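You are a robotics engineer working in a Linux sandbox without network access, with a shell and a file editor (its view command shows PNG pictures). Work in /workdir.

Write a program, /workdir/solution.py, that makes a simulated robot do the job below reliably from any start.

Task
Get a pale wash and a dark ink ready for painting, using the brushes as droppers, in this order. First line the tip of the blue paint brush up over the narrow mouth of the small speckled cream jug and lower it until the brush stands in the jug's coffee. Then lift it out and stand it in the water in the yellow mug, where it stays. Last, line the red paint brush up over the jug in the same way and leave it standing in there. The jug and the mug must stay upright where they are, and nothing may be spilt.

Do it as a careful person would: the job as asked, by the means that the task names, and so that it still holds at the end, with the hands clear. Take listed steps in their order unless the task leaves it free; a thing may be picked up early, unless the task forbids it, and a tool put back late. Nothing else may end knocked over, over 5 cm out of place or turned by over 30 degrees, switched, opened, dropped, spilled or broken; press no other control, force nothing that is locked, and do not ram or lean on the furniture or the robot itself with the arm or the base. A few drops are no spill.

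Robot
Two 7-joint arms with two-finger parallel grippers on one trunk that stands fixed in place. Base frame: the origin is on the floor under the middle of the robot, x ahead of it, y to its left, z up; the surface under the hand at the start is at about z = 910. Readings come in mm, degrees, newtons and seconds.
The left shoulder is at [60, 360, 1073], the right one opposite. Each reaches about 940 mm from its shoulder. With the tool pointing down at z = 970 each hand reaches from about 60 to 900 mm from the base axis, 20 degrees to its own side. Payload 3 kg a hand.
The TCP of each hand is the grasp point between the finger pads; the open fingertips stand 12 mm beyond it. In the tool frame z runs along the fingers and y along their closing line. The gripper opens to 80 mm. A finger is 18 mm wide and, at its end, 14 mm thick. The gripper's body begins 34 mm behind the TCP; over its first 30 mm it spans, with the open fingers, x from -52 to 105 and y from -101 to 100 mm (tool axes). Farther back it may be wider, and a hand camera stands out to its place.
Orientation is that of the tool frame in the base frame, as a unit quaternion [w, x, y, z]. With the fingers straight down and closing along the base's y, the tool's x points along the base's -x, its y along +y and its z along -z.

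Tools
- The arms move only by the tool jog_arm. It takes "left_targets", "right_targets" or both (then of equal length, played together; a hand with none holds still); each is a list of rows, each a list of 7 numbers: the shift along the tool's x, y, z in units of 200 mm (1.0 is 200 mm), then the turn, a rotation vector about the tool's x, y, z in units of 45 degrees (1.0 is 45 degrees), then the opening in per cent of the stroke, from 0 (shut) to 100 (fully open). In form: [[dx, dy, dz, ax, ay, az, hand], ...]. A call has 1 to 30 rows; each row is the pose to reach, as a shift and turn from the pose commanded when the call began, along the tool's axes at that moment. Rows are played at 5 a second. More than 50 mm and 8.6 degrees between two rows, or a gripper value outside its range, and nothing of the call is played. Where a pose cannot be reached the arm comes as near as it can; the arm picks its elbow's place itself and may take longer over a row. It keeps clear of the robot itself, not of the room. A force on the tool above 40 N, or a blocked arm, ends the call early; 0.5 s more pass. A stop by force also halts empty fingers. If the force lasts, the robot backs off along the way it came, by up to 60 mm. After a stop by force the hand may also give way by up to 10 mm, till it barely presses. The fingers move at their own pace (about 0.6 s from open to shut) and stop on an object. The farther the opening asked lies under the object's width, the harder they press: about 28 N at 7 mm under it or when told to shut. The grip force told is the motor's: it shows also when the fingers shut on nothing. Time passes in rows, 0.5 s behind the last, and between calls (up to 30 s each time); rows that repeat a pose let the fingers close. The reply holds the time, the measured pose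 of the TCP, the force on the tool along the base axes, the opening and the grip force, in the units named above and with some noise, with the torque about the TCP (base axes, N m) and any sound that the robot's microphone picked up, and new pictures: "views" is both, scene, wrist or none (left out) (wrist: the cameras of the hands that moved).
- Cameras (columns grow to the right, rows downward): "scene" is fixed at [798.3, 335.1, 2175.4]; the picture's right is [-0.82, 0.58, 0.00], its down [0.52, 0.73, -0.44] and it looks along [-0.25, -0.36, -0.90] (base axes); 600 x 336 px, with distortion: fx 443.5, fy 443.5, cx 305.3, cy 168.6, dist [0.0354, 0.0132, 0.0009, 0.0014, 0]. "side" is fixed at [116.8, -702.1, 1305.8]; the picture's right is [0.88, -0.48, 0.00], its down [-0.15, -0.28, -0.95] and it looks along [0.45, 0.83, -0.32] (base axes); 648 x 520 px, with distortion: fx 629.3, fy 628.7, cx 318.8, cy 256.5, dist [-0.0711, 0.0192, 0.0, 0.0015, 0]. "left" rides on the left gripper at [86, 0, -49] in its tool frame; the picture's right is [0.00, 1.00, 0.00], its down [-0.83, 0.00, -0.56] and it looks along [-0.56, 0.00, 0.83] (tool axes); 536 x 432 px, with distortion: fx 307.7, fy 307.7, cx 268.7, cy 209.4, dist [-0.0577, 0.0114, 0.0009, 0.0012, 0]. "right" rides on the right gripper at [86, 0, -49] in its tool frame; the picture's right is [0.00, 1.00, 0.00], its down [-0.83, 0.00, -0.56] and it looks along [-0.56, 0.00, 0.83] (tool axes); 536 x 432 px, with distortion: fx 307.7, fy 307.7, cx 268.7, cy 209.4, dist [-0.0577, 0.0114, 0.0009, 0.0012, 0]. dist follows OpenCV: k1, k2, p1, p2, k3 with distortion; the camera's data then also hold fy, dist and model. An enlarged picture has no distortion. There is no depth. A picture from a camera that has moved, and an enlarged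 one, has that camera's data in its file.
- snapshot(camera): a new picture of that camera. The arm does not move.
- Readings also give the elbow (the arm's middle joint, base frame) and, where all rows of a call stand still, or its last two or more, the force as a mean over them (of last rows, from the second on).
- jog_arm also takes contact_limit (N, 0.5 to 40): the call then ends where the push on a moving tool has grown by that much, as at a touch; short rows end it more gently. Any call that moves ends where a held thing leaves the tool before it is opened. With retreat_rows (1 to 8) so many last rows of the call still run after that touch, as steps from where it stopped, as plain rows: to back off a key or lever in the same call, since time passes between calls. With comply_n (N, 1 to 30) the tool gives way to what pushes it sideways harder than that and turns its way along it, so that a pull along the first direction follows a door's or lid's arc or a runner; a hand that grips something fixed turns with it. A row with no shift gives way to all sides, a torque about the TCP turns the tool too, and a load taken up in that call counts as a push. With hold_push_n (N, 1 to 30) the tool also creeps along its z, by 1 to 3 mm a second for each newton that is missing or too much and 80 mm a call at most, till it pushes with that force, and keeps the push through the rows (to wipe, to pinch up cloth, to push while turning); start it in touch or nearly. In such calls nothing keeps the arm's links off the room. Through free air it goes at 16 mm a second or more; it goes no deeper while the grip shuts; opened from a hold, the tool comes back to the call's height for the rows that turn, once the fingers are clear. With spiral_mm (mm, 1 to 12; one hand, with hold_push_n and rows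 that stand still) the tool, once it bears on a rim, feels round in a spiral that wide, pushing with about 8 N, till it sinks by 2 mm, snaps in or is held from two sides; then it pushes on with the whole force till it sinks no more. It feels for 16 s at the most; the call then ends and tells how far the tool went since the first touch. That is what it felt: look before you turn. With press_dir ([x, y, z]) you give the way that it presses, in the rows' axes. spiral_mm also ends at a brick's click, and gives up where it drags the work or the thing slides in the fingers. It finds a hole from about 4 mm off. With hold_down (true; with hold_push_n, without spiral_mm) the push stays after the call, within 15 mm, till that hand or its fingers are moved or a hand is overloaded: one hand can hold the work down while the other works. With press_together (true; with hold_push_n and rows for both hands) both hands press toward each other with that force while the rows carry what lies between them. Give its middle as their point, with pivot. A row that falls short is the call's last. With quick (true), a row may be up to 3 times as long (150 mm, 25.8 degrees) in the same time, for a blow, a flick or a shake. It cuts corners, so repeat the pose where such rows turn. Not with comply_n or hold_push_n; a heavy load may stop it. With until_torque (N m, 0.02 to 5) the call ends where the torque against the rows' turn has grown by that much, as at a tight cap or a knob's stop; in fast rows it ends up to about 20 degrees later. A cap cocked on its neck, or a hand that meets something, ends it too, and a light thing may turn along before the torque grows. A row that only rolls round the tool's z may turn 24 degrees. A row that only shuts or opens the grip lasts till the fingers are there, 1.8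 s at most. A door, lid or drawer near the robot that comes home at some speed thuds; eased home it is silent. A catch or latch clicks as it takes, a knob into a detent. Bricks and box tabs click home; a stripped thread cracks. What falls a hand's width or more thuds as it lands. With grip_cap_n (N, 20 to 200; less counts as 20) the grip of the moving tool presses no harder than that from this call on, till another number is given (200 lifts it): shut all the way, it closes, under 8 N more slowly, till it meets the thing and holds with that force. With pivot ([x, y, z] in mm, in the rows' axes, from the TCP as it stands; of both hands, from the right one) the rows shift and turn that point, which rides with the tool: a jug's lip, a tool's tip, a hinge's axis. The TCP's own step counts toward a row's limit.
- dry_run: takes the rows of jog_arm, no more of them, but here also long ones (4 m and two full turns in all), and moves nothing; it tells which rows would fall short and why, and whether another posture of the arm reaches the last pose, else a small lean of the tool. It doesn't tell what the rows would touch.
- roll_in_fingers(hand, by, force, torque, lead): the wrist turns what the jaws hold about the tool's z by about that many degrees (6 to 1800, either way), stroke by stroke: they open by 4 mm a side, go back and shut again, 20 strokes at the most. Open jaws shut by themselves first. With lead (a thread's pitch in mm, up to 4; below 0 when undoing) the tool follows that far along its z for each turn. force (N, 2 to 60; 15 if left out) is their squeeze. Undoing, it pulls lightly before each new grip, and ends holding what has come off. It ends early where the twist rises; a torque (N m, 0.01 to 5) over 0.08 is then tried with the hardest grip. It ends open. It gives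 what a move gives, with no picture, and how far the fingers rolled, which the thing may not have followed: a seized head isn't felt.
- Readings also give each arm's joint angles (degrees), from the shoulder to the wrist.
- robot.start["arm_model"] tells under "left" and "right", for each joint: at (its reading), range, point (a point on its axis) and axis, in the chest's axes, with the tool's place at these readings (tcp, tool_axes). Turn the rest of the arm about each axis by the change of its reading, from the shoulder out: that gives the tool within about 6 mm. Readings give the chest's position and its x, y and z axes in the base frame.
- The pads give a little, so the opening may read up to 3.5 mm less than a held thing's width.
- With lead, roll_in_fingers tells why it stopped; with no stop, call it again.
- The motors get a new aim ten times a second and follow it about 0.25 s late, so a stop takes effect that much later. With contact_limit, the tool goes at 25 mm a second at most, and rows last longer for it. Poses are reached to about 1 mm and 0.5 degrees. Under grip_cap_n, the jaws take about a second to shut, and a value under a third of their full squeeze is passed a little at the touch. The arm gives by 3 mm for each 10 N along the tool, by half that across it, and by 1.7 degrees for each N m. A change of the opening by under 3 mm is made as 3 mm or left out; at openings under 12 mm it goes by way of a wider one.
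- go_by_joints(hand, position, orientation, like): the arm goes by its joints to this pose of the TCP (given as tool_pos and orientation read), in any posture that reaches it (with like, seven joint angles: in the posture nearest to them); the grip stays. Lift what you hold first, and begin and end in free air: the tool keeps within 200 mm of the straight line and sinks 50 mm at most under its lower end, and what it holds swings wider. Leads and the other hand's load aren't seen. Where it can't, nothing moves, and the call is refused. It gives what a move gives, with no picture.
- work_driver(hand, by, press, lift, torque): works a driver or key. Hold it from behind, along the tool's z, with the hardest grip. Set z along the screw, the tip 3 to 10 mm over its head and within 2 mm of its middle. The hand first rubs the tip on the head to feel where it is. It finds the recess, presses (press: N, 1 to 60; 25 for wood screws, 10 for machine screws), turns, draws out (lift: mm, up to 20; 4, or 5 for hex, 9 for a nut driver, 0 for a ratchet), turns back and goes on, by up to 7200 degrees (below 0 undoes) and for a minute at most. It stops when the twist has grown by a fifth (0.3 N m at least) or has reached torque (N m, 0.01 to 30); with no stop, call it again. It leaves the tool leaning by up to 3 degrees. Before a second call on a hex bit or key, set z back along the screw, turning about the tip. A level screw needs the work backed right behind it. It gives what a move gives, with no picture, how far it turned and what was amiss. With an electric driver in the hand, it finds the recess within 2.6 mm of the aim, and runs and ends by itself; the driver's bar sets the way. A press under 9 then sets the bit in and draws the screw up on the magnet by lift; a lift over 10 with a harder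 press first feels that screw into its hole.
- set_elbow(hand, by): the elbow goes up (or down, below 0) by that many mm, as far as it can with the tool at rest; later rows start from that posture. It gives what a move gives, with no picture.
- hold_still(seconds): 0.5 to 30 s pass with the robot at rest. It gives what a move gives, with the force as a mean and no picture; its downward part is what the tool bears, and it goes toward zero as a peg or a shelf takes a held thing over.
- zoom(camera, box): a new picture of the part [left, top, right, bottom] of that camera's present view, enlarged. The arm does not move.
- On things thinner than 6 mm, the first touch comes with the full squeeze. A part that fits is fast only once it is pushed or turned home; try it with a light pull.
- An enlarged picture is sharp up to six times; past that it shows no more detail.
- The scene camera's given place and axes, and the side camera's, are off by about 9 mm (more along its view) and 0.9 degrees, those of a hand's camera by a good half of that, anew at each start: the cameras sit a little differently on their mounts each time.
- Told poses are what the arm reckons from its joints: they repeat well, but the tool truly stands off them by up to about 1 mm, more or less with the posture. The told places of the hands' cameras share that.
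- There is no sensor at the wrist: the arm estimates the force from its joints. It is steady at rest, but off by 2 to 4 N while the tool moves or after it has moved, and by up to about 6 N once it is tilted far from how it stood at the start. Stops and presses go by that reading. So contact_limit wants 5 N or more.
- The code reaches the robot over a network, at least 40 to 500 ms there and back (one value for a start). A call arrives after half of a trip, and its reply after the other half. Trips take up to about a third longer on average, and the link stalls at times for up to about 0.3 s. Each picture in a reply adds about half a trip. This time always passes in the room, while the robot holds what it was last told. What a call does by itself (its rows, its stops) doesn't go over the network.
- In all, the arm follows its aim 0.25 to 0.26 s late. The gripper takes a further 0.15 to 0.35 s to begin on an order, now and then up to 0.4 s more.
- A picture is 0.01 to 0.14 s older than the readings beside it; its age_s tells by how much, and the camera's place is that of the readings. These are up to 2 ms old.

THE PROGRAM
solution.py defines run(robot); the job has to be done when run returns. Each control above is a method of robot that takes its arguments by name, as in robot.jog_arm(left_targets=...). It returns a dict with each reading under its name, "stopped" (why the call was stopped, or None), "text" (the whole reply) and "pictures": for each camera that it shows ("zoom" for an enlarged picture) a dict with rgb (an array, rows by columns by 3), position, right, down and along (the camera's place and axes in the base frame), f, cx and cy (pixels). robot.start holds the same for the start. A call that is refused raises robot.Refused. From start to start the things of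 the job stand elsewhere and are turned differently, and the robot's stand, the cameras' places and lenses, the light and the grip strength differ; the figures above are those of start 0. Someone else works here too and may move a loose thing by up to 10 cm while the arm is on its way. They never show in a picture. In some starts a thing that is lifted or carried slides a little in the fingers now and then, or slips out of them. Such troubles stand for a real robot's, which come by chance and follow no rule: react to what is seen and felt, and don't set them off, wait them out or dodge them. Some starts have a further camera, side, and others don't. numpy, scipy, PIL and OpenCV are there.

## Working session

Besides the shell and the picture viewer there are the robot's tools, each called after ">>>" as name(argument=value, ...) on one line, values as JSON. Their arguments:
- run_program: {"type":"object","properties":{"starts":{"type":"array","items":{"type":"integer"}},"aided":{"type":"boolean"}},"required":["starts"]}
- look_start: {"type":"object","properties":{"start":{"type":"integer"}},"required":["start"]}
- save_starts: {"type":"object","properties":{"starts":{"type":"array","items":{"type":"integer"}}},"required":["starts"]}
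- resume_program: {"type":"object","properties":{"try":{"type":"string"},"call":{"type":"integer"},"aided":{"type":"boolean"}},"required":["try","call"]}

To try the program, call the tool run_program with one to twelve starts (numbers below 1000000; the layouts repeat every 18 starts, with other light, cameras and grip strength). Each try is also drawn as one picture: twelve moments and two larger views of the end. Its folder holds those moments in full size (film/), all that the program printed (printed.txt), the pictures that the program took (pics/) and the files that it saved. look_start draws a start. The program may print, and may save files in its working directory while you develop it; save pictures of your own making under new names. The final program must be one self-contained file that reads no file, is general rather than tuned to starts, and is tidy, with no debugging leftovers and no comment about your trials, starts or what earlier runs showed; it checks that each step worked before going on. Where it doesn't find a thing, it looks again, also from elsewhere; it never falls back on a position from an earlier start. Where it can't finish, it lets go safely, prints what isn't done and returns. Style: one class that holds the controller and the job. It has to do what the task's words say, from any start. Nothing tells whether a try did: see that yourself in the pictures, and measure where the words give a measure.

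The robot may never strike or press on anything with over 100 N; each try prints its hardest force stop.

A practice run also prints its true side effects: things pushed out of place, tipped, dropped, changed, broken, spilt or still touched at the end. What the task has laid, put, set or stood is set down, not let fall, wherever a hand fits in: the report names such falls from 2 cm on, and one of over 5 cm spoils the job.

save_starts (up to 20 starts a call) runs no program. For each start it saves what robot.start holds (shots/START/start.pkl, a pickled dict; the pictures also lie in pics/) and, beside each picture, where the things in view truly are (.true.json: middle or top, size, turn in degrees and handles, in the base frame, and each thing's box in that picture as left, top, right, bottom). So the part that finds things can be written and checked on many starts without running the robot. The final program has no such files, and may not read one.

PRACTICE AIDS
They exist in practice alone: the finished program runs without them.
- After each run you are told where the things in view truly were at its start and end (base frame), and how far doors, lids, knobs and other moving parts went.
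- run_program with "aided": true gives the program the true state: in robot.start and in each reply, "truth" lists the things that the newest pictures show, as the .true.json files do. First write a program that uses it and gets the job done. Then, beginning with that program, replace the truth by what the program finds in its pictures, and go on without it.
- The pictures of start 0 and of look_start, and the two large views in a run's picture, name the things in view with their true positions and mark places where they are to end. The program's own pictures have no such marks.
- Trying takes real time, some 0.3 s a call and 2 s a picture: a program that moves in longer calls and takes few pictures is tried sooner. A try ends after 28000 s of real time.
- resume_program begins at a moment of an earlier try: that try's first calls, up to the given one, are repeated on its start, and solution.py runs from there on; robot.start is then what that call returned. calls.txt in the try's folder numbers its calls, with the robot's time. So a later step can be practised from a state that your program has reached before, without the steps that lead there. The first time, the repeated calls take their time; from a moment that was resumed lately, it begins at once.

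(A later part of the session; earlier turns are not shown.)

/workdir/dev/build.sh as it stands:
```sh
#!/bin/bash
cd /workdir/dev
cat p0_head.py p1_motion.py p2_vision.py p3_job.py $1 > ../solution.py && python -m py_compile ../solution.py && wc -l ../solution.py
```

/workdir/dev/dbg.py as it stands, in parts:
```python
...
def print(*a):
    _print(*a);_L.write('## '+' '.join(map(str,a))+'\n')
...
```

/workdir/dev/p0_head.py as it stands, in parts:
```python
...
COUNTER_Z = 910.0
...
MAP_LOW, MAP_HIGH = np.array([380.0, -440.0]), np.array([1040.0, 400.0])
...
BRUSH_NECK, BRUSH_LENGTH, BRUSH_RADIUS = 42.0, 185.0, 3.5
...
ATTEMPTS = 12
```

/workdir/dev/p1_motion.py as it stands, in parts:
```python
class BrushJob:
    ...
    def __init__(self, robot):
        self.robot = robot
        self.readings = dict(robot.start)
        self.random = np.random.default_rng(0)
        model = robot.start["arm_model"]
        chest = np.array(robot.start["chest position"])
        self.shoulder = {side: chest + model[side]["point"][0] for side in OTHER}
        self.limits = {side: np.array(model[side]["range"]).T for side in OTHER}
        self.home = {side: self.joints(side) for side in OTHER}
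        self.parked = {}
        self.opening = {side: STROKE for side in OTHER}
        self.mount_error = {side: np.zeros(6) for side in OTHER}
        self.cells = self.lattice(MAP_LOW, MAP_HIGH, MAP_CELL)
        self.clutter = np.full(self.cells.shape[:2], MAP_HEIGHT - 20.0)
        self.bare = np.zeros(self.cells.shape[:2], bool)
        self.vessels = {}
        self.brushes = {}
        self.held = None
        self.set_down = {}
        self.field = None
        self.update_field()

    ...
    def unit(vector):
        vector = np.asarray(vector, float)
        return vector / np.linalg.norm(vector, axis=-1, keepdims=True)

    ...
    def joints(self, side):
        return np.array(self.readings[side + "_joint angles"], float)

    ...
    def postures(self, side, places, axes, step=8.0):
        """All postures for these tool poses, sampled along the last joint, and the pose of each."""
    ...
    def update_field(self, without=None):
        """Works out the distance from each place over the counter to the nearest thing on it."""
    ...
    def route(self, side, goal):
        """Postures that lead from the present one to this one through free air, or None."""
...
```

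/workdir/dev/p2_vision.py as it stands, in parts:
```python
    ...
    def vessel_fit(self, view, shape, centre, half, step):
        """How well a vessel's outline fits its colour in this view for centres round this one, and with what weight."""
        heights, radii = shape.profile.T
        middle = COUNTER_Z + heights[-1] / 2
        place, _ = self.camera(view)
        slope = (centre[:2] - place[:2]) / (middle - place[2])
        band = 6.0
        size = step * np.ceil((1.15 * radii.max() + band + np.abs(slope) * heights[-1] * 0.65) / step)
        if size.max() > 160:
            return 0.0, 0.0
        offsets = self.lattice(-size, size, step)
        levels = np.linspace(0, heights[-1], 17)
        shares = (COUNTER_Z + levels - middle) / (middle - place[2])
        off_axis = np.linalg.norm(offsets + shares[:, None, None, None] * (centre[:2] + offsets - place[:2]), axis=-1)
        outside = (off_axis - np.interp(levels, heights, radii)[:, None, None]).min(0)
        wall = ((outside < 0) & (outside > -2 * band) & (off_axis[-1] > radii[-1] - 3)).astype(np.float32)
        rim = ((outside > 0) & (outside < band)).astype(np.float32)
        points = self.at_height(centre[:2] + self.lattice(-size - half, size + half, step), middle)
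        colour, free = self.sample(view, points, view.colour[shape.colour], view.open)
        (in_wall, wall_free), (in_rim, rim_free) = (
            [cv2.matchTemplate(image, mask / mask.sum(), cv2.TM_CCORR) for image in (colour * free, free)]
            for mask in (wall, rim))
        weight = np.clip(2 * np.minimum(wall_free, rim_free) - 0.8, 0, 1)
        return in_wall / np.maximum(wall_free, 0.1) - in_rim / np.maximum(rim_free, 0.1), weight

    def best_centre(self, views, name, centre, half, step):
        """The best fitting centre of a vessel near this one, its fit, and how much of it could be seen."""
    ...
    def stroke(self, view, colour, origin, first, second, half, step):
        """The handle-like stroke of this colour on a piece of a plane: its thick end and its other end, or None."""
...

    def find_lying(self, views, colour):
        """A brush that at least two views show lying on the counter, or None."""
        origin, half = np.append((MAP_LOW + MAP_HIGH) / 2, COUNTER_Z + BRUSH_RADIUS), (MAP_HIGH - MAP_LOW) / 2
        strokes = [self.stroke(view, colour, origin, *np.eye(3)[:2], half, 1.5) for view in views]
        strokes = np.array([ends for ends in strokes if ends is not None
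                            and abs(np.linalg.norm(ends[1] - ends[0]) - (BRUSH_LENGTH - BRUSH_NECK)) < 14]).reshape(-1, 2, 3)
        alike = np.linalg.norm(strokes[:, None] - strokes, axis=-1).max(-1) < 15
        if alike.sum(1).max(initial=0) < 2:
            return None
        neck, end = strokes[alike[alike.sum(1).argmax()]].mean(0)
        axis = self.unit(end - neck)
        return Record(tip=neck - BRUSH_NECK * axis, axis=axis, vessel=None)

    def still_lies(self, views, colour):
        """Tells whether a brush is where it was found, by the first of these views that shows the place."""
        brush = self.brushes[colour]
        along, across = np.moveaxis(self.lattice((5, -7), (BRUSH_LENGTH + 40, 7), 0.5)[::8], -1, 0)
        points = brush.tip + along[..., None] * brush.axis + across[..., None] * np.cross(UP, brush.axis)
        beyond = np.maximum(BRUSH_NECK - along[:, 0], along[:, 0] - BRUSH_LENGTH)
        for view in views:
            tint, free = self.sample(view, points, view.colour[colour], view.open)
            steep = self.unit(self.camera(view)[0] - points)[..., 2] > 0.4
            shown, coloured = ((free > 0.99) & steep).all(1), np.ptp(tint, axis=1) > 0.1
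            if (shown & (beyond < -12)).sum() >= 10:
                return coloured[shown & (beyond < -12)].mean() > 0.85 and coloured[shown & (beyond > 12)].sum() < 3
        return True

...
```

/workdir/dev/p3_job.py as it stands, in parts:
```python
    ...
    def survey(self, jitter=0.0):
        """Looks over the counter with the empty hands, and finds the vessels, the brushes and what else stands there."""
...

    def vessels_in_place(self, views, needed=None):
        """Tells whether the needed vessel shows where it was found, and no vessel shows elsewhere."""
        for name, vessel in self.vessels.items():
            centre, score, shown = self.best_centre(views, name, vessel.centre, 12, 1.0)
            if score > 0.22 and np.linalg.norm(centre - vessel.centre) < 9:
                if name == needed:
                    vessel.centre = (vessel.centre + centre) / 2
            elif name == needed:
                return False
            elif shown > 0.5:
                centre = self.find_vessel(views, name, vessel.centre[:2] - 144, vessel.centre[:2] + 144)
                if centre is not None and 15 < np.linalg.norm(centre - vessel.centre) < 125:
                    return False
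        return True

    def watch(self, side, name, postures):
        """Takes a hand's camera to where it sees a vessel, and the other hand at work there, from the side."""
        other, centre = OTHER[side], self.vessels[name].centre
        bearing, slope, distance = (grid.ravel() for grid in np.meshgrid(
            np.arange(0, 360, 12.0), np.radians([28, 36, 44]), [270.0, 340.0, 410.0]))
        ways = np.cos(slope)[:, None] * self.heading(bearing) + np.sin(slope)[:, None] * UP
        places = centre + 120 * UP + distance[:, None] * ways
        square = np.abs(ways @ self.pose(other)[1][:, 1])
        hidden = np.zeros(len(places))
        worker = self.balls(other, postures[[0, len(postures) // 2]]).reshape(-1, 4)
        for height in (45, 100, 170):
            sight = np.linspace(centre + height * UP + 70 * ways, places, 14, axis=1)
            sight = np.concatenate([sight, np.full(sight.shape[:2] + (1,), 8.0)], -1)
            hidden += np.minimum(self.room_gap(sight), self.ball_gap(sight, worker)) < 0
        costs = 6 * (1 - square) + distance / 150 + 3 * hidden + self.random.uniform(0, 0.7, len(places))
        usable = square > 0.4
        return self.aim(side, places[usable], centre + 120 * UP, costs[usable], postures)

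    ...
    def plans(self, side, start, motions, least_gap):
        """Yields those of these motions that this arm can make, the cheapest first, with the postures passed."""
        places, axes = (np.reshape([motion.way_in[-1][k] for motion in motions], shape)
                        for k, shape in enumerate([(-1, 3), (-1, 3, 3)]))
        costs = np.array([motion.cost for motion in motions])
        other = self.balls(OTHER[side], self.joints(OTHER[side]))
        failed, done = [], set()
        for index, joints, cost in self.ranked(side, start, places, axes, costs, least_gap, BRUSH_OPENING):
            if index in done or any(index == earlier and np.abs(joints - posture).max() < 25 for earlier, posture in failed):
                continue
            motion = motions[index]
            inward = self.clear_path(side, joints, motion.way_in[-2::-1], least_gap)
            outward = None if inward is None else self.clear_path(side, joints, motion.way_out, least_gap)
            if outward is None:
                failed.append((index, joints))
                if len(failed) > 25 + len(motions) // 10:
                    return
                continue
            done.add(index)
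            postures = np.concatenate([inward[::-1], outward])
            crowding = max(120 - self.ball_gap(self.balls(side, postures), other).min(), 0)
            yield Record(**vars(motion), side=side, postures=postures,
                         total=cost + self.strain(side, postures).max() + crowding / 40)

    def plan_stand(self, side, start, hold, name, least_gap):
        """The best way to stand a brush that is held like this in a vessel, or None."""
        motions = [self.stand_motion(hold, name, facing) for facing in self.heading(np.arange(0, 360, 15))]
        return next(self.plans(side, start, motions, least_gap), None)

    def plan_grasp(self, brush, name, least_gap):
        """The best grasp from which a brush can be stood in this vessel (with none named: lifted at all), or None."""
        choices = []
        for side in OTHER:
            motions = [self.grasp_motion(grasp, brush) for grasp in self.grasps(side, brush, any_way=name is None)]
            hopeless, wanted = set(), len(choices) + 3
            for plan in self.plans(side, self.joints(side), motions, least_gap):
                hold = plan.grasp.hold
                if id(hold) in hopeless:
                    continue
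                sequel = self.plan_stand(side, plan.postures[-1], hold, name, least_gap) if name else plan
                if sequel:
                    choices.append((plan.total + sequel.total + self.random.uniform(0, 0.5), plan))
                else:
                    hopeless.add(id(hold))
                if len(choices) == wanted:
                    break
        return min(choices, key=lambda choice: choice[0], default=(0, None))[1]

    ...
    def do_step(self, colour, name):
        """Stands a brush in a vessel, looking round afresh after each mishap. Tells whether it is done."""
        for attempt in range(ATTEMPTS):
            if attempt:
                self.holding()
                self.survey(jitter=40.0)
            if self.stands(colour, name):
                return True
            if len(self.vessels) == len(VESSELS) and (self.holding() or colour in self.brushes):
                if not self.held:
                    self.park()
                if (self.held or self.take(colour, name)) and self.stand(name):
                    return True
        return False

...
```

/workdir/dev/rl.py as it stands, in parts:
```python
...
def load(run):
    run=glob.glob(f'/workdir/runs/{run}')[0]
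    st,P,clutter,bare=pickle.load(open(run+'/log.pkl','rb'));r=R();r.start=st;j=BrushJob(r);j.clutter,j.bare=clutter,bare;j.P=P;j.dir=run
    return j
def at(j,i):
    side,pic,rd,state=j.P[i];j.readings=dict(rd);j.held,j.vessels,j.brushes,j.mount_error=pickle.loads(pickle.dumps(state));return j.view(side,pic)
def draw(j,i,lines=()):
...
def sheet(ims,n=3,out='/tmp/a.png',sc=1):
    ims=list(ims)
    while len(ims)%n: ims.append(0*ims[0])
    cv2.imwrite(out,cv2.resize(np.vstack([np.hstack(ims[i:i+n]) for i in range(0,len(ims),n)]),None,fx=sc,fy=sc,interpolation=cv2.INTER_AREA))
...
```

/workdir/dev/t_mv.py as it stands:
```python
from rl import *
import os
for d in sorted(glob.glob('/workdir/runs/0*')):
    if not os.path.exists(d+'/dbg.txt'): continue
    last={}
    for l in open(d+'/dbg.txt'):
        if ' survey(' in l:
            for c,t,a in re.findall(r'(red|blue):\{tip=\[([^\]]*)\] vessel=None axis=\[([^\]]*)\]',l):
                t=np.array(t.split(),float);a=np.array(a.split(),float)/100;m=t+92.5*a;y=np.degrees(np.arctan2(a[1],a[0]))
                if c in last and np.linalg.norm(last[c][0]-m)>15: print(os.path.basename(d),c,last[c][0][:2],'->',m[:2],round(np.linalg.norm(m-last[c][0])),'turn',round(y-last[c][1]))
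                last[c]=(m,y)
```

```bash
cd /workdir/dev; python - <<'E'
s=open('p3_job.py').read()
a=s.index('    def vessels_in_place');b=s.index('    def watch')
s=s[:a]+'''    def vessels_in_place(self, views, needed=None):
        """Tells whether the needed vessel shows where it was found, and no vessel's place shows empty."""
        for name, vessel in self.vessels.items():
            _, score, shown = self.best_centre(views, name, vessel.centre, 4, 2.0)
            if score < 0.15 and shown > 0.7:
                return False
        if needed:
            vessel = self.vessels[needed]
            centre, score, _ = self.best_centre(views, needed, vessel.centre, 12, 1.0)
            if score < 0.22 or np.linalg.norm(centre - vessel.centre) > 9:
                return False
            vessel.centre = (vessel.centre + centre) / 2
        return True

'''+s[b:]
s=s.replace("self.random.uniform(0, 0.7, len(places))","self.random.uniform(0, self.variety, len(places))")
s=s.replace("        costs = np.array([motion.cost for motion in motions])\n","        costs = np.array([motion.cost for motion in motions]) + self.random.uniform(0, self.variety, len(motions))\n")
s=s.replace("plan.total + sequel.total + self.random.uniform(0, 0.5), plan","plan.total + sequel.total, plan")
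s=s.replace("""        for attempt in range(ATTEMPTS):
            if attempt:
""","""        for attempt in range(ATTEMPTS):
            self.variety = min(attempt, 4)
            if attempt:
""")
open('p3_job.py','w').write(s)
s=open('p0_head.py').read()
s=s.replace("""        self.field = None
""","""        # How much chance goes into a choice between ways, so that one that failed is not simply repeated.
        self.variety = 0
        self.field = None
""")
open('p0_head.py','w').write(s)
s=open('p2_vision.py').read()
s=s.replace("mask / mask.sum()","mask / max(mask.sum(), 1)")
a=s.index('    def find_lying');b=s.index('    def still_lies')
s=s[:a]+'''    def find_lying(self, views, colour):
        """A brush that views from different sides agree to lie on the counter, or None."""
        origin, half = np.append((MAP_LOW + MAP_HIGH) / 2, COUNTER_Z + BRUSH_RADIUS), (MAP_HIGH - MAP_LOW) / 2
        strokes, places = [], []
        for view in views:
            ends = self.stroke(view, colour, origin, *np.eye(3)[:2], half, 1.5)
            if ends is not None and abs(np.linalg.norm(ends[1] - ends[0]) - (BRUSH_LENGTH - BRUSH_NECK)) < 14:
                strokes.append(ends)
                places.append(view.place)
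        strokes, places = np.array(strokes), np.array(places)
        group = max((np.linalg.norm(strokes - ends, axis=-1).max(-1) < 15 for ends in strokes), key=np.sum, default=None)
        if group is None or np.ptp(places[group], axis=0).max() < 160:
            return None
        neck, end = strokes[group].mean(0)
        axis = self.unit(end - neck)
        return Record(tip=neck - BRUSH_NECK * axis, axis=axis, vessel=None)

'''+s[b:]
open('p2_vision.py','w').write(s)
E
cat > t_sv.py <<'E'
# replay all logged surveys' brush finding
from rl import *
import os
for d in sorted(glob.glob('/workdir/runs/'+sys.argv[2]))[int(sys.argv[1])::2]:
    j=load(os.path.basename(d));pics=[];L=open(d+'/dbg.txt').read().splitlines();out=[]
    for l in L:
        if l.startswith('   pic'): pics.append(int(l.split()[1]))
        elif ' survey(' in l:
            vs=[at(j,i) for i in pics]
            if pics[-1]+1<len(j.P): at(j,pics[-1]+1)
            for c in('blue','red'):
                m=re.search(c+r':\{tip=\[([^\]]*)\] vessel=(\w+)',l);b=j.find_lying(vs,c)
                if (b is not None)!=(m is not None and m[2]=='None'): print(os.path.basename(d),pics[0],len(pics),c,m and m.groups(),b)
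            pics=[]
        elif 'travel' not in l and 'REFUSED' not in l and 'find_standing' not in l and 'not to be' not in l and 'slide' not in l: pics=[]
E
export OMP_NUM_THREADS=1; time (python t_sv.py 0 '01[013]_*' & python t_sv.py 1 '01[013]_*'; wait)
python - <<'E'
import glob,re,numpy as np
for f in sorted(glob.glob('/workdir/runs/0*/dbg.txt')):
    last=None
    for l in open(f):
        m=re.search(r'hold=\((-?\d), (-?\d+), (\d+)\)',l)
        if m: last=(float(m[2]),float(m[3]))
        m=re.search(r'find_held.*True \{side=\w+ tip=\[([^\]]*)\] axis=\[([^\]]*)\]',l)
        if m and last:
            t=np.array(m[1].split(),float);a=np.array(m[2].split(),float)/100;cur=(np.degrees(np.arcsin(-a[2])),-t@a)
            if abs(cur[0]-last[0])>4 or abs(cur[1]-last[1])>5: print(f[14:26],l.split()[0],np.round(last),np.round(cur))
            last=cur
        if 'slipped' in l or 'find_held' in l and 'False' in l: print(f[14:26],l[:60].strip())
E
```

```text
013_start18 60 8 blue ('535.4 126.5 913.5', 'None') None
010_start7/d 124 [ 20. 110.] [ 47. 116.]
011_start13/ 166 [ 20. 150.] [ 20. 142.]
011_start14/ 292 [ 10. 110.] [ 17. 111.]
011_start16/ 236 [ 20. 110.] [ 53. 123.]
013_start21/ 242 [ 20. 110.] [ 21. 115.]
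013_start23/ 283 [ 10. 120.] [ 21. 126.]
013_start25/ 154 [ 30. 140.] [ 34. 136.]
013_start27/ 196 [ 30. 140.] [ 39. 141.]
013_start27/ 257 [ 20. 120.] [ 29. 123.]
real	0m50.249s
user	1m24.954s
sys	0m1.301s
```

```bash
cd /workdir/dev; ./build.sh dbg.py
```

```text
1208 ../solution.py
```

>>> run_program(starts=[22,30,31,32,33,34,35,36,37,38,39,40], aided=true)

```text
start 22: the program ran to its end; ended at 289 s after 168 calls; force stops 0; side effects: none; picture: runs/014_start22/film.png
truly, at the start (base frame, mm): paint brush middle [640.0, 17.0, 913.0], turned 146.0 degrees; small coffee jug middle [482.0, 54.0, 950.0], turned -96.0 degrees; mug middle [683.0, 168.0, 957.0], turned -49.0 degrees; paint brush middle [596.0, -141.0, 913.0], turned -27.0 degrees; kettle lid middle [886.0, 144.0, 1125.0], turned to -0.0 degrees (shut 0.0, open 82.0); tap spout middle [920.0, -535.0, 1182.0], turned to 0.0 degrees (shut 0.0, open 60.0); kettle switch middle [812.0, 62.0, 948.0], turned to 0.0 degrees (shut 0.0, open 14.0); kettle middle [895.0, 117.0, 1024.0], turned -70.0 degrees
truly, at the end (base frame, mm): paint brush middle [675.0, 204.0, 992.0], turned 88.0 degrees; small coffee jug middle [482.0, 54.0, 950.0], turned -96.0 degrees; mug middle [683.0, 168.0, 957.0], turned -49.0 degrees; paint brush middle [463.0, 77.0, 998.0], turned 164.0 degrees; kettle lid middle [886.0, 144.0, 1125.0], turned to -0.0 degrees (shut 0.0, open 82.0); tap spout middle [920.0, -535.0, 1182.0], turned to 0.0 degrees (shut 0.0, open 60.0)
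truly, parts that move: kettle lid turns from 0 (shut) to 82 (open) degrees: -0 at the start, -0 to -0 on the way, -0 at the end; tap spout turns from 0 (shut) to 60 (open) degrees: 0 at the start, 0 to 0 on the way, 0 at the end; kettle switch turns from 0 (shut) to 14 (open) degrees: 0 at the start, 0 to 0 on the way, 0 at the end; top sink unit drawer slides from 0 (shut) to 475 (open) mm: 0 at the start, 0 to 0 on the way, 0 at the end; second sink unit drawer slides from 0 (shut) to 475 (open) mm: 0 at the start, 0 to 0 on the way, 0 at the end; desk fan vanes turns from 0 (shut) to 180 (open) degrees: 0 at the start, 0 to 0 on the way, 0 at the end
The blue brush stands in the jug.
The blue brush stands in the mug.
The red brush or a vessel is not where it was.
The red brush stands in the jug.

start 30: the program ran to its end; ended at 268 s after 137 calls; force stops 0; side effects: none; picture: runs/014_start30/film.png
truly, at the start (base frame, mm): paint brush middle [721.0, 103.0, 913.0], turned -88.0 degrees; small coffee jug middle [543.0, -4.0, 950.0], turned -72.0 degrees; mug middle [611.0, 253.0, 957.0], turned 20.0 degrees; paint brush middle [820.0, -154.0, 913.0], turned 97.0 degrees; kettle lid middle [936.0, 144.0, 1125.0], turned to -0.0 degrees (shut 0.0, open 82.0); kettle switch middle [862.0, 62.0, 948.0], turned to 0.0 degrees (shut 0.0, open 14.0); kettle middle [945.0, 117.0, 1024.0], turned -70.0 degrees
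truly, at the end (base frame, mm): paint brush middle [580.0, 264.0, 992.0], turned 135.0 degrees; small coffee jug middle [543.0, -3.0, 950.0], turned -72.0 degrees; mug middle [611.0, 253.0, 957.0], turned 20.0 degrees; paint brush middle [520.0, 24.0, 998.0], turned 151.0 degrees; kettle lid middle [936.0, 144.0, 1125.0], turned to -0.0 degrees (shut 0.0, open 82.0)
truly, parts that move: kettle lid turns from 0 (shut) to 82 (open) degrees: -0 at the start, -0 to -0 on the way, -0 at the end; kettle switch turns from 0 (shut) to 14 (open) degrees: 0 at the start, 0 to 0 on the way, 0 at the end; top sink unit drawer slides from 0 (shut) to 475 (open) mm: 0 at the start, 0 to 0 on the way, 0 at the end; second sink unit drawer slides from 0 (shut) to 475 (open) mm: 0 at the start, 0 to 0 on the way, 0 at the end; third sink unit drawer slides from 0 (shut) to 475 (open) mm: 0 at the start, 0 to 0 on the way, 0 at the end; desk fan vanes turns from 0 (shut) to 180 (open) degrees: 0 at the start, 0 to 0 on the way, 0 at the end; tap spout turns from 0 (shut) to 60 (open) degrees: 0 at the start, 0 to 0 on the way, 0 at the end
The blue brush stands in the jug.
The blue brush stands in the mug.
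The red brush stands in the jug.

start 31: the program ran to its end; ended at 245 s after 140 calls; force stops 0; side effects: none; picture: runs/014_start31/film.png
truly, at the start (base frame, mm): paint brush middle [621.0, -128.0, 913.0], turned -147.0 degrees; small coffee jug middle [696.0, 64.0, 950.0], turned -92.0 degrees; mug middle [659.0, 177.0, 957.0], turned -2.0 degrees; paint brush middle [821.0, -201.0, 914.0], turned -98.0 degrees; kettle lid middle [886.0, 144.0, 1125.0], turned to -0.0 degrees (shut 0.0, open 82.0)
truly, at the end (base frame, mm): paint brush middle [640.0, 200.0, 992.0], turned 88.0 degrees; small coffee jug middle [696.0, 65.0, 950.0], turned -90.0 degrees; mug middle [659.0, 177.0, 957.0], turned -2.0 degrees; paint brush middle [696.0, 106.0, 996.0], turned 99.0 degrees; kettle lid middle [886.0, 144.0, 1125.0], turned to -0.0 degrees (shut 0.0, open 82.0); tap spout middle [920.0, -536.0, 1182.0], turned to 0.0 degrees (shut 0.0, open 60.0)
truly, parts that move: kettle lid turns from 0 (shut) to 82 (open) degrees: -0 at the start, -0 to -0 on the way, -0 at the end; tap spout turns from 0 (shut) to 60 (open) degrees: 0 at the start, 0 to 0 on the way, 0 at the end; kettle switch turns from 0 (shut) to 14 (open) degrees: 0 at the start, 0 to 0 on the way, 0 at the end; top sink unit drawer slides from 0 (shut) to 475 (open) mm: 0 at the start, 0 to 0 on the way, 0 at the end; second sink unit drawer slides from 0 (shut) to 475 (open) mm: 0 at the start, 0 to 0 on the way, 0 at the end; desk fan vanes turns from 0 (shut) to 180 (open) degrees: 0 at the start, 0 to 0 on the way, 0 at the end; tap lever turns from 0 (shut) to 40 (open) degrees: 0 at the start, 0 to 0 on the way, 0 at the end
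The blue brush stands in the jug.
The blue brush stands in the mug.
The red brush stands in the jug.

start 32: the program ran to its end; ended at 283 s after 141 calls; force stops 0; side effects: none; picture: runs/014_start32/film.png
truly, at the start (base frame, mm): paint brush middle [445.0, -157.0, 913.0], turned -90.0 degrees; small coffee jug middle [556.0, 44.0, 950.0], turned -160.0 degrees; mug middle [518.0, 205.0, 957.0], turned -75.0 degrees; paint brush middle [562.0, -188.0, 913.0], turned -104.0 degrees; kettle lid middle [836.0, 144.0, 1125.0], turned to -0.0 degrees (shut 0.0, open 82.0); tap spout middle [870.0, -536.0, 1182.0], turned to 0.0 degrees (shut 0.0, open 60.0); kettle middle [845.0, 117.0, 1024.0], turned -70.0 degrees; kettle switch middle [762.0, 62.0, 948.0], turned to 0.0 degrees (shut 0.0, open 14.0); kettle base middle [834.0, 147.0, 921.0], turned -70.0 degrees
truly, at the end (base frame, mm): paint brush middle [491.0, 220.0, 992.0], turned -173.0 degrees; small coffee jug middle [556.0, 44.0, 950.0], turned -160.0 degrees; mug middle [518.0, 205.0, 957.0], turned -75.0 degrees; paint brush middle [560.0, 69.0, 998.0], turned 116.0 degrees; kettle lid middle [836.0, 144.0, 1125.0], turned to -0.0 degrees (shut 0.0, open 82.0); tap spout middle [870.0, -536.0, 1182.0], turned to 0.0 degrees (shut 0.0, open 60.0); desk fan vanes middle [803.0, 542.0, 1015.0], turned to 0.0 degrees (shut 0.0, open 180.0); kettle middle [845.0, 117.0, 1024.0], turned -70.0 degrees
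truly, parts that move: kettle lid turns from 0 (shut) to 82 (open) degrees: -0 at the start, -0 to -0 on the way, -0 at the end; tap spout turns from 0 (shut) to 60 (open) degrees: 0 at the start, 0 to 0 on the way, 0 at the end; kettle switch turns from 0 (shut) to 14 (open) degrees: 0 at the start, 0 to 0 on the way, 0 at the end; desk fan vanes turns from 0 (shut) to 180 (open) degrees: 0 at the start, 0 to 0 on the way, 0 at the end; top sink unit drawer slides from 0 (shut) to 475 (open) mm: 0 at the start, 0 to 0 on the way, 0 at the end; second sink unit drawer slides from 0 (shut) to 475 (open) mm: 0 at the start, 0 to 0 on the way, 0 at the end
The blue brush stands in the jug.
The blue brush stands in the mug.
The red brush stands in the jug.

start 33: the program ran to its end; ended at 296 s after 138 calls; force stops 0; side effects: none; picture: runs/014_start33/film.png
truly, at the start (base frame, mm): paint brush middle [829.0, -77.0, 913.0], turned 158.0 degrees; small coffee jug middle [578.0, -11.0, 950.0], turned 20.0 degrees; mug middle [716.0, 129.0, 957.0], turned 48.0 degrees; paint brush middle [615.0, -155.0, 913.0], turned -116.0 degrees; kettle lid middle [936.0, 144.0, 1125.0], turned to -0.0 degrees (shut 0.0, open 82.0)
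truly, at the end (base frame, mm): paint brush middle [704.0, 138.0, 992.0], turned 93.0 degrees; small coffee jug middle [578.0, -11.0, 950.0], turned 20.0 degrees; mug middle [716.0, 129.0, 957.0], turned 48.0 degrees; paint brush middle [557.0, 6.0, 998.0], turned 103.0 degrees; kettle lid middle [936.0, 144.0, 1125.0], turned to -0.0 degrees (shut 0.0, open 82.0)
truly, parts that move: kettle lid turns from 0 (shut) to 82 (open) degrees: -0 at the start, -0 to -0 on the way, -0 at the end; kettle switch turns from 0 (shut) to 14 (open) degrees: 0 at the start, 0 to 0 on the way, 0 at the end; top sink unit drawer slides from 0 (shut) to 475 (open) mm: 0 at the start, 0 to 0 on the way, 0 at the end; second sink unit drawer slides from 0 (shut) to 475 (open) mm: 0 at the start, 0 to 0 on the way, 0 at the end; desk fan vanes turns from 0 (shut) to 180 (open) degrees: 0 at the start, 0 to 0 on the way, 0 at the end
The blue brush stands in the jug.
The blue brush stands in the mug.
The red brush stands in the jug.

start 34: the program ran to its end; ended at 259 s after 153 calls; force stops 0; side effects: none; picture: runs/014_start34/film.png
truly, at the start (base frame, mm): paint brush middle [597.0, -202.0, 913.0], turned -159.0 degrees; small coffee jug middle [505.0, -96.0, 950.0], turned -55.0 degrees; mug middle [680.0, 0.0, 957.0], turned 33.0 degrees; paint brush middle [650.0, -299.0, 913.0], turned -17.0 degrees; kettle lid middle [886.0, 94.0, 1125.0], turned to -0.0 degrees (shut 0.0, open 82.0); kettle switch middle [812.0, 12.0, 948.0], turned to 0.0 degrees (shut 0.0, open 14.0); kettle middle [895.0, 67.0, 1024.0], turned -70.0 degrees
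truly, at the end (base frame, mm): paint brush middle [666.0, 12.0, 992.0], turned 90.0 degrees; small coffee jug middle [505.0, -96.0, 950.0], turned -55.0 degrees; mug middle [680.0, 0.0, 957.0], turned 34.0 degrees; paint brush middle [502.0, -62.0, 998.0], turned 78.0 degrees; kettle lid middle [886.0, 94.0, 1125.0], turned to -0.0 degrees (shut 0.0, open 82.0)
truly, parts that move: kettle lid turns from 0 (shut) to 82 (open) degrees: -0 at the start, -0 to -0 on the way, -0 at the end; kettle switch turns from 0 (shut) to 14 (open) degrees: 0 at the start, 0 to 0 on the way, 0 at the end; top sink unit drawer slides from 0 (shut) to 475 (open) mm: 0 at the start, 0 to 0 on the way, 0 at the end; second sink unit drawer slides from 0 (shut) to 475 (open) mm: 0 at the start, 0 to 0 on the way, 0 at the end; tap spout turns from 0 (shut) to 60 (open) degrees: 0 at the start, 0 to 0 on the way, 0 at the end
The blue brush stands in the jug.
The blue brush stands in the mug.
The red brush stands in the jug.

start 35: the program ran to its end; ended at 244 s after 145 calls; force stops 0; side effects: none; picture: runs/014_start35/film.png
truly, at the start (base frame, mm): paint brush middle [588.0, -170.0, 913.0], turned -121.0 degrees; small coffee jug middle [751.0, -51.0, 950.0], turned -178.0 degrees; mug middle [555.0, 191.0, 957.0], turned 37.0 degrees; paint brush middle [841.0, -251.0, 913.0], turned 0.0 degrees; kettle lid middle [936.0, 144.0, 1125.0], turned to -0.0 degrees (shut 0.0, open 82.0)
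truly, at the end (base frame, mm): paint brush middle [532.0, 201.0, 992.0], turned 125.0 degrees; small coffee jug middle [751.0, -52.0, 950.0], turned -178.0 degrees; mug middle [555.0, 191.0, 957.0], turned 37.0 degrees; paint brush middle [793.0, -51.0, 996.0], turned -8.0 degrees; kettle lid middle [936.0, 144.0, 1125.0], turned to -0.0 degrees (shut 0.0, open 82.0)
truly, parts that move: kettle lid turns from 0 (shut) to 82 (open) degrees: -0 at the start, -0 to -0 on the way, -0 at the end; kettle switch turns from 0 (shut) to 14 (open) degrees: 0 at the start, 0 to 0 on the way, 0 at the end; top sink unit drawer slides from 0 (shut) to 475 (open) mm: 0 at the start, 0 to 0 on the way, 0 at the end; second sink unit drawer slides from 0 (shut) to 475 (open) mm: 0 at the start, 0 to 0 on the way, 0 at the end; tap spout turns from 0 (shut) to 60 (open) degrees: 0 at the start, 0 to 0 on the way, 0 at the end; tap lever turns from 0 (shut) to 40 (open) degrees: 0 at the start, 0 to 0 on the way, 0 at the end; desk fan vanes turns from 0 (shut) to 180 (open) degrees: 0 at the start, 0 to 0 on the way, 0 at the end
The blue brush stands in the jug.
The blue brush stands in the mug.
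The red brush stands in the jug.

start 36: the program ran to its end; ended at 347 s after 163 calls; force stops 0; side effects: none; picture: runs/014_start36/film.png
truly, at the start (base frame, mm): paint brush middle [700.0, -73.0, 913.0], turned -151.0 degrees; small coffee jug middle [529.0, -46.0, 950.0], turned -174.0 degrees; mug middle [542.0, 134.0, 957.0], turned 8.0 degrees; paint brush middle [521.0, -255.0, 913.0], turned -165.0 degrees; kettle lid middle [886.0, 144.0, 1125.0], turned to -0.0 degrees (shut 0.0, open 82.0); kettle switch middle [812.0, 62.0, 948.0], turned to 0.0 degrees (shut 0.0, open 14.0); kettle middle [895.0, 117.0, 1024.0], turned -70.0 degrees; tap spout middle [920.0, -536.0, 1182.0], turned to 0.0 degrees (shut 0.0, open 60.0); kettle base middle [884.0, 147.0, 921.0], turned -70.0 degrees
truly, at the end (base frame, mm): paint brush middle [528.0, 154.0, 992.0], turned 92.0 degrees; small coffee jug middle [529.0, -46.0, 950.0], turned -174.0 degrees; mug middle [542.0, 134.0, 957.0], turned 8.0 degrees; paint brush middle [523.0, -55.0, 998.0], turned -153.0 degrees; kettle lid middle [886.0, 144.0, 1125.0], turned to -0.0 degrees (shut 0.0, open 82.0); tap spout middle [920.0, -536.0, 1182.0], turned to 0.0 degrees (shut 0.0, open 60.0)
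truly, parts that move: kettle lid turns from 0 (shut) to 82 (open) degrees: -0 at the start, -0 to -0 on the way, -0 at the end; kettle switch turns from 0 (shut) to 14 (open) degrees: 0 at the start, 0 to 0 on the way, 0 at the end; tap spout turns from 0 (shut) to 60 (open) degrees: 0 at the start, 0 to 0 on the way, 0 at the end; top sink unit drawer slides from 0 (shut) to 475 (open) mm: 0 at the start, 0 to 0 on the way, 0 at the end; second sink unit drawer slides from 0 (shut) to 475 (open) mm: 0 at the start, 0 to 0 on the way, 0 at the end; third sink unit drawer slides from 0 (shut) to 475 (open) mm: 0 at the start, 0 to 0 on the way, 0 at the end
The blue brush or a vessel is not where it was.
The blue brush stands in the jug.
The blue brush stands in the mug.
The red brush stands in the jug.

start 37: the program ran to its end; ended at 352 s after 210 calls; force stops 0; side effects: none; picture: runs/014_start37/film.png
truly, at the start (base frame, mm): paint brush middle [506.0, -35.0, 913.0], turned -89.0 degrees; small coffee jug middle [645.0, 91.0, 950.0], turned -160.0 degrees; mug middle [652.0, 238.0, 957.0], turned -174.0 degrees; paint brush middle [845.0, 37.0, 913.0], turned 17.0 degrees; kettle lid middle [886.0, 194.0, 1125.0], turned to -0.0 degrees (shut 0.0, open 82.0)
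truly, at the end (base frame, mm): paint brush middle [683.0, 258.0, 992.0], turned 47.0 degrees; small coffee jug middle [646.0, 91.0, 950.0], turned -160.0 degrees; mug middle [652.0, 238.0, 957.0], turned -174.0 degrees; paint brush middle [649.0, 115.0, 1007.0], turned 119.0 degrees; kettle lid middle [886.0, 194.0, 1125.0], turned to -0.0 degrees (shut 0.0, open 82.0); tap spout middle [920.0, -486.0, 1182.0], turned to 0.0 degrees (shut 0.0, open 60.0)
truly, parts that move: kettle lid turns from 0 (shut) to 82 (open) degrees: -0 at the start, -0 to -0 on the way, -0 at the end; tap spout turns from 0 (shut) to 60 (open) degrees: 0 at the start, 0 to 0 on the way, 0 at the end; kettle switch turns from 0 (shut) to 14 (open) degrees: 0 at the start, 0 to 0 on the way, 0 at the end; top sink unit drawer slides from 0 (shut) to 475 (open) mm: 0 at the start, 0 to 0 on the way, 0 at the end; second sink unit drawer slides from 0 (shut) to 475 (open) mm: 0 at the start, 0 to 0 on the way, 0 at the end; desk fan vanes turns from 0 (shut) to 180 (open) degrees: 0 at the start, 0 to 0 on the way, 0 at the end
The blue brush or a vessel is not where it was.
The blue brush stands in the jug.
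The blue brush stands in the mug.
Laying the red brush down to take it anew.
The red brush stands in the jug.

start 38: the program ran to its end; ended at 313 s after 178 calls; force stops 0; side effects: none; picture: runs/014_start38/film.png
truly, at the start (base frame, mm): paint brush middle [797.0, -35.0, 913.0], turned 93.0 degrees; small coffee jug middle [689.0, -19.0, 950.0], turned -94.0 degrees; mug middle [680.0, 180.0, 957.0], turned -52.0 degrees; paint brush middle [658.0, -232.0, 914.0], turned -129.0 degrees; kettle lid middle [936.0, 144.0, 1125.0], turned to -0.0 degrees (shut 0.0, open 82.0)
truly, at the end (base frame, mm): paint brush middle [665.0, 215.0, 991.0], turned 101.0 degrees; small coffee jug middle [689.0, -19.0, 950.0], turned -94.0 degrees; mug middle [680.0, 180.0, 957.0], turned -52.0 degrees; paint brush middle [688.0, 21.0, 997.0], turned 102.0 degrees; kettle lid middle [936.0, 144.0, 1125.0], turned to -0.0 degrees (shut 0.0, open 82.0)
truly, parts that move: kettle lid turns from 0 (shut) to 82 (open) degrees: -0 at the start, -0 to -0 on the way, -0 at the end; kettle switch turns from 0 (shut) to 14 (open) degrees: 0 at the start, 0 to 0 on the way, 0 at the end; tap spout turns from 0 (shut) to 60 (open) degrees: 0 at the start, 0 to 0 on the way, 0 at the end; top sink unit drawer slides from 0 (shut) to 475 (open) mm: 0 at the start, 0 to 0 on the way, 0 at the end; second sink unit drawer slides from 0 (shut) to 475 (open) mm: 0 at the start, 0 to 0 on the way, 0 at the end; desk fan vanes turns from 0 (shut) to 180 (open) degrees: 0 at the start, 0 to 0 on the way, 0 at the end
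Laying the blue brush down to take it anew.
The blue brush stands in the jug.
The blue brush stands in the mug.
The red brush stands in the jug.

start 39: the program ran to its end; ended at 271 s after 144 calls; force stops 0; side effects: none; picture: runs/014_start39/film.png
truly, at the start (base frame, mm): paint brush middle [560.0, -99.0, 913.0], turned 164.0 degrees; small coffee jug middle [564.0, 74.0, 950.0], turned 33.0 degrees; mug middle [616.0, 228.0, 957.0], turned 59.0 degrees; paint brush middle [725.0, -225.0, 914.0], turned -53.0 degrees; kettle lid middle [886.0, 144.0, 1125.0], turned to -0.0 degrees (shut 0.0, open 82.0); kettle switch middle [812.0, 62.0, 948.0], turned to 0.0 degrees (shut 0.0, open 14.0); kettle middle [895.0, 117.0, 1024.0], turned -70.0 degrees; lid middle [930.0, -110.0, 999.0], turned -100.0 degrees; kettle base middle [884.0, 147.0, 921.0], turned -70.0 degrees
truly, at the end (base frame, mm): paint brush middle [597.0, 232.0, 992.0], turned 119.0 degrees; small coffee jug middle [564.0, 74.0, 950.0], turned 33.0 degrees; mug middle [616.0, 228.0, 957.0], turned 59.0 degrees; paint brush middle [537.0, 82.0, 998.0], turned 135.0 degrees; kettle lid middle [886.0, 144.0, 1125.0], turned to -0.0 degrees (shut 0.0, open 82.0); tap spout middle [920.0, -536.0, 1182.0], turned to 0.0 degrees (shut 0.0, open 60.0)
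truly, parts that move: kettle lid turns from 0 (shut) to 82 (open) degrees: -0 at the start, -0 to -0 on the way, -0 at the end; kettle switch turns from 0 (shut) to 14 (open) degrees: 0 at the start, 0 to 0 on the way, 0 at the end; tap spout turns from 0 (shut) to 60 (open) degrees: 0 at the start, 0 to 0 on the way, 0 at the end; top sink unit drawer slides from 0 (shut) to 475 (open) mm: 0 at the start, 0 to 0 on the way, 0 at the end; second sink unit drawer slides from 0 (shut) to 475 (open) mm: 0 at the start, 0 to 0 on the way, 0 at the end; desk fan vanes turns from 0 (shut) to 180 (open) degrees: 0 at the start, 0 to 0 on the way, 0 at the end
The blue brush stands in the jug.
The blue brush stands in the mug.
The red brush stands in the jug.

start 40: the program ran to its end; ended at 474 s after 256 calls; force stops 0; side effects: none; picture: runs/014_start40/film.png
truly, at the start (base frame, mm): paint brush middle [640.0, 17.0, 913.0], turned 146.0 degrees; small coffee jug middle [482.0, 53.0, 950.0], turned -96.0 degrees; mug middle [683.0, 168.0, 957.0], turned -49.0 degrees; paint brush middle [596.0, -141.0, 913.0], turned -27.0 degrees
truly, at the end (base frame, mm): paint brush middle [686.0, 210.0, 1004.0], turned 58.0 degrees; small coffee jug middle [482.0, 53.0, 950.0], turned -97.0 degrees; mug middle [683.0, 168.0, 957.0], turned -49.0 degrees; paint brush middle [465.0, 79.0, 998.0], turned 149.0 degrees; kettle lid middle [886.0, 144.0, 1125.0], turned to -0.0 degrees (shut 0.0, open 82.0); tap spout middle [920.0, -536.0, 1182.0], turned to 0.0 degrees (shut 0.0, open 60.0)
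truly, parts that move: kettle lid turns from 0 (shut) to 82 (open) degrees: -0 at the start, -0 to -0 on the way, -0 at the end; tap spout turns from 0 (shut) to 60 (open) degrees: 0 at the start, 0 to 0 on the way, 0 at the end; kettle switch turns from 0 (shut) to 14 (open) degrees: 0 at the start, 0 to 0 on the way, 0 at the end; top sink unit drawer slides from 0 (shut) to 475 (open) mm: 0 at the start, 0 to 0 on the way, 0 at the end; second sink unit drawer slides from 0 (shut) to 475 (open) mm: 0 at the start, 0 to 0 on the way, 0 at the end; third sink unit drawer slides from 0 (shut) to 475 (open) mm: 0 at the start, 0 to 0 on the way, 0 at the end; desk fan vanes turns from 0 (shut) to 180 (open) degrees: 0 at the start, 0 to 0 on the way, 0 at the end
The blue brush stands in the jug.
The red brush is not to be seen.
The blue brush could not be lined up with the mug.
The blue brush could not be lined up with the mug.
The blue brush stands in the mug.
The red brush or a vessel is not where it was.
The red brush stands in the jug.
```

```bash
cd /workdir; grep -v 'travel.*True' runs/014_start40/dbg.txt | sed 's/left:\[.*//;s/mapped=True//g' | cut -c1-175 | awk '/stands in the jug/{f=1} f' | sed -n 14,75p; cd dev; python t_mv.py | grep 014
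```

```text
120 slide(left [1] 25) -> True at [ 446.8   88.5 1039. ] err [ 0.4 -0.3  0.2] F [2.3, -2.3, 1.2] 
121 slide(left [1]) -> True at [ 447.5   88.1 1039.1] err [-0.3  0.1  0.1] F [2.0, -0.5, -0.5] 
123 grip(left 0) -> 4.10 
128 slide(left [2]) -> True at [ 486.2   67.3 1178.1] err [-0.2 -0.2 -0.1] F [1.9, -2.7, 0.4] 
129 take(blue mug) -> True 
plan gap 18.0 {facing=[0. 1. 0.] side=left total=2.29 q=[ 34.  36.   0.  66. -60. 117. -65.]}
136 watch(right mug [..]) -> False [ 577.6 -289.5 1323.6]
136 stand(mug) -> False 
   pic 21 left
   pic 22 right
   pic 23 right
   pic 24 right
151 find_standing([4] red jug) -> None 
151 find_standing([4] red mug) -> None 
## The red brush is not to be seen.
151 survey() -> None jug:{centre=[485.  67. 910.] } mug:{centre=[672. 183. 910.] }  
plan gap 18.0 {facing=[0. 1. 0.] side=left total=2.33 q=[ 34.  35.   0.  66. -61. 117. -65.]}
155 watch(right mug [..]) -> False [ 576.8 -289.1 1323.2]
155 stand(mug) -> False 
   pic 25 left
   pic 26 right
   pic 27 right
   pic 28 right
168 survey() -> None jug:{centre=[485.  66. 910.] } mug:{centre=[672. 183. 910.] } red:{tip=[514.4 -98.2 913.5] vessel=None axis=[ 88.8 -46.    0. ]} 
plan gap 18.0 {facing=[0.5 0.9 0. ] side=left total=2.52 q=[ 63.  16. -34. 101. -63.  79. -69.]}
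180 watch(right mug [..]) -> True [ 755.3  -23.7 1153. ]
180 slide(left [1]) -> True at [ 670.8  181.3 1177.4] err [ 0.2 -0.   0.6] F [0.7, -2.2, 1.9] 
   pic 29 right
182 vessels_in_place([1] mug) -> True jug:{centre=[485.  66. 910.] } mug:{centre=[671.  183.5 910. ] }
182 find_held({side=right}) -> True {side=left tip=[-131.6    0.    49.9] axis=[ 94.5  -0.  -32.6]} tip [ 671.   183.6 1036.7] mid [ 672.3  184.5 1129.2] T[672.0, 183.0, 1132.
182 line_up(mug [0.5 0.9 0. ] 0) -> True 
184 slide(left [1]) -> True at [ 668.8  180.3 1155. ] err [ 0.1 -0.5 -0.3] F [0.3, 0.1, 3.4] 
   pic 30 right
186 vessels_in_place([1] mug) -> True jug:{centre=[485.  66. 910.] } mug:{centre=[670.5 184.  910. ] }
186 find_held({side=right}) -> True {side=left tip=[-131.5   -0.    50.4] axis=[ 94.2  -0.  -33.7]} tip [ 671.8  184.  1014.4] mid [ 670.9  183.4 1106.9] T[671.0, 182.0, 1110.
186 line_up(mug [0.5 0.9 0. ] 1) -> True 
188 slide(left [1]) -> True at [ 669.   180.6 1130.8] err [-0.1  0.7 -0.1] F [-0.3, -1.7, 3.3] 
   pic 31 right
189 vessels_in_place([1] mug) -> True jug:{centre=[485.  66. 910.] } mug:{centre=[670.5 184.  910. ] }
189 find_held({side=right}) -> False {side=left tip=[-131.5   -0.    50.4] axis=[ 94.2  -0.  -33.7]} tip [670.9 184.7 990.3] mid [ 670.8  184.  1082.8] T[671.0, 183.0, 1086.0]
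189 line_up(mug [0.5 0.9 0. ] 2) -> False 
## The blue brush could not be lined up with the mug.
191 slide(left [1]) -> True at [ 669.   181.5 1193. ] err [ 0.1 -0.6  0.3] F [-1.3, 0.0, 0.8] 
191 stand(mug) -> False 
   pic 32 left
   pic 33 right
   pic 34 right
   pic 35 right
   pic 36 right
220 survey() -> None jug:{centre=[485.  67. 910.] } mug:{centre=[672. 183. 910.] } red:{tip=[514.1 -98.2 913.5] vessel=None axis=[ 88.9 -45.9   0. ]} 
plan gap 18.0 {facing=[0. 1. 0.] side=left total=2.36 q=[ 57.  40. -37.  68. -42. 107. -71.]}
225 watch(right mug [..]) -> False [ 577.2 -289.8 1323.7]
225 stand(mug) -> False 
   pic 37 left
   pic 38 right
   pic 39 right
   pic 40 right
238 survey() -> None jug:{centre=[485.  67. 910.] } mug:{centre=[672. 184. 910.] } red:{tip=[514.  -97.9 913.5] vessel=None axis=[ 88.8 -46.    0. ]} 
plan gap 18.0 {facing=[0. 1. 0.] side=left total=3.63 q=[ 57.  40. -37.  68. -42. 107. -71.]}
241 watch(right mug [..]) -> False [ 577.1 -289.8 1323.8]
241 stand(mug) -> False 
   pic 41 left
014_start22 red [ 596.9 -143.8] -> [ 651.2 -157.7] 56 turn -1
014_start36 blue [700.7 -73.9] -> [699.6 -10.3] 64 turn 0
014_start37 blue [505.4 -33.6] -> [ 535.2 -122. ] 93 turn -3
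014_start37 red [847.   36.5] -> [ 739.2 -152.3] 217 turn -17
014_start38 blue [798.6 -35.2] -> [596.3 -79.6] 207 turn 26
014_start40 red [ 598.4 -141.5] -> [ 666.  -171.2] 74 turn 0
```

```bash
cd /workdir/dev; grep -B1 'find_held.*False\|vessels_in.*False' ../runs/014_start40/dbg.txt | cut -c1-100; grep -B2 'find_held.*False' ../runs/014_start40/dbg.txt | grep pic; grep -c 'watch.*False' ../runs/01[134]*/dbg.txt | grep -v ':0'; cat > t1.py <<'E'
from rl import *
j=load('014_start40');v=at(j,21);side='left';q=j.joints(side)
j.update_field()
plan=j.plan_stand(side,q,j.held,'mug',18);print(plan.facing,plan.postures[0])
def trav(s,g):
    t=time.time();r=j.route(s,g);print('route',g,r and len(r),round(time.time()-t,1));return False
j.travel=trav
print(j.watch('right','mug',plan.postures))
sheet([draw(j,i) for i in (29,30,31)])
E
python t1.py
```

```text
189 vessels_in_place([1] mug) -> True jug:{centre=[485.  66. 910.] mapped=True} mug:{centre=[670.5 1
189 find_held({side=right}) -> False {side=left tip=[-131.5   -0.    50.4] axis=[ 94.2  -0.  -33.7]}
--
273 vessels_in_place([1] mug) -> True jug:{centre=[485.  66. 910.] mapped=True} mug:{centre=[670.5 1
273 find_held({side=right}) -> False {side=left tip=[-131.3    0.    48.8] axis=[ 94.5  -0.  -32.6]}
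   pic 31 right
   pic 47 right
../runs/014_start40/dbg.txt:4Traceback (most recent call last):
  File "/workdir/dev/t1.py", line 4, in <module>
    plan=j.plan_stand(side,q,j.held,'mug',18);print(plan.facing,plan.postures[0])
  File "<string>", line 945, in plan_stand
  File "<string>", line 922, in plans
AttributeError: 'BrushJob' object has no attribute 'variety'
```

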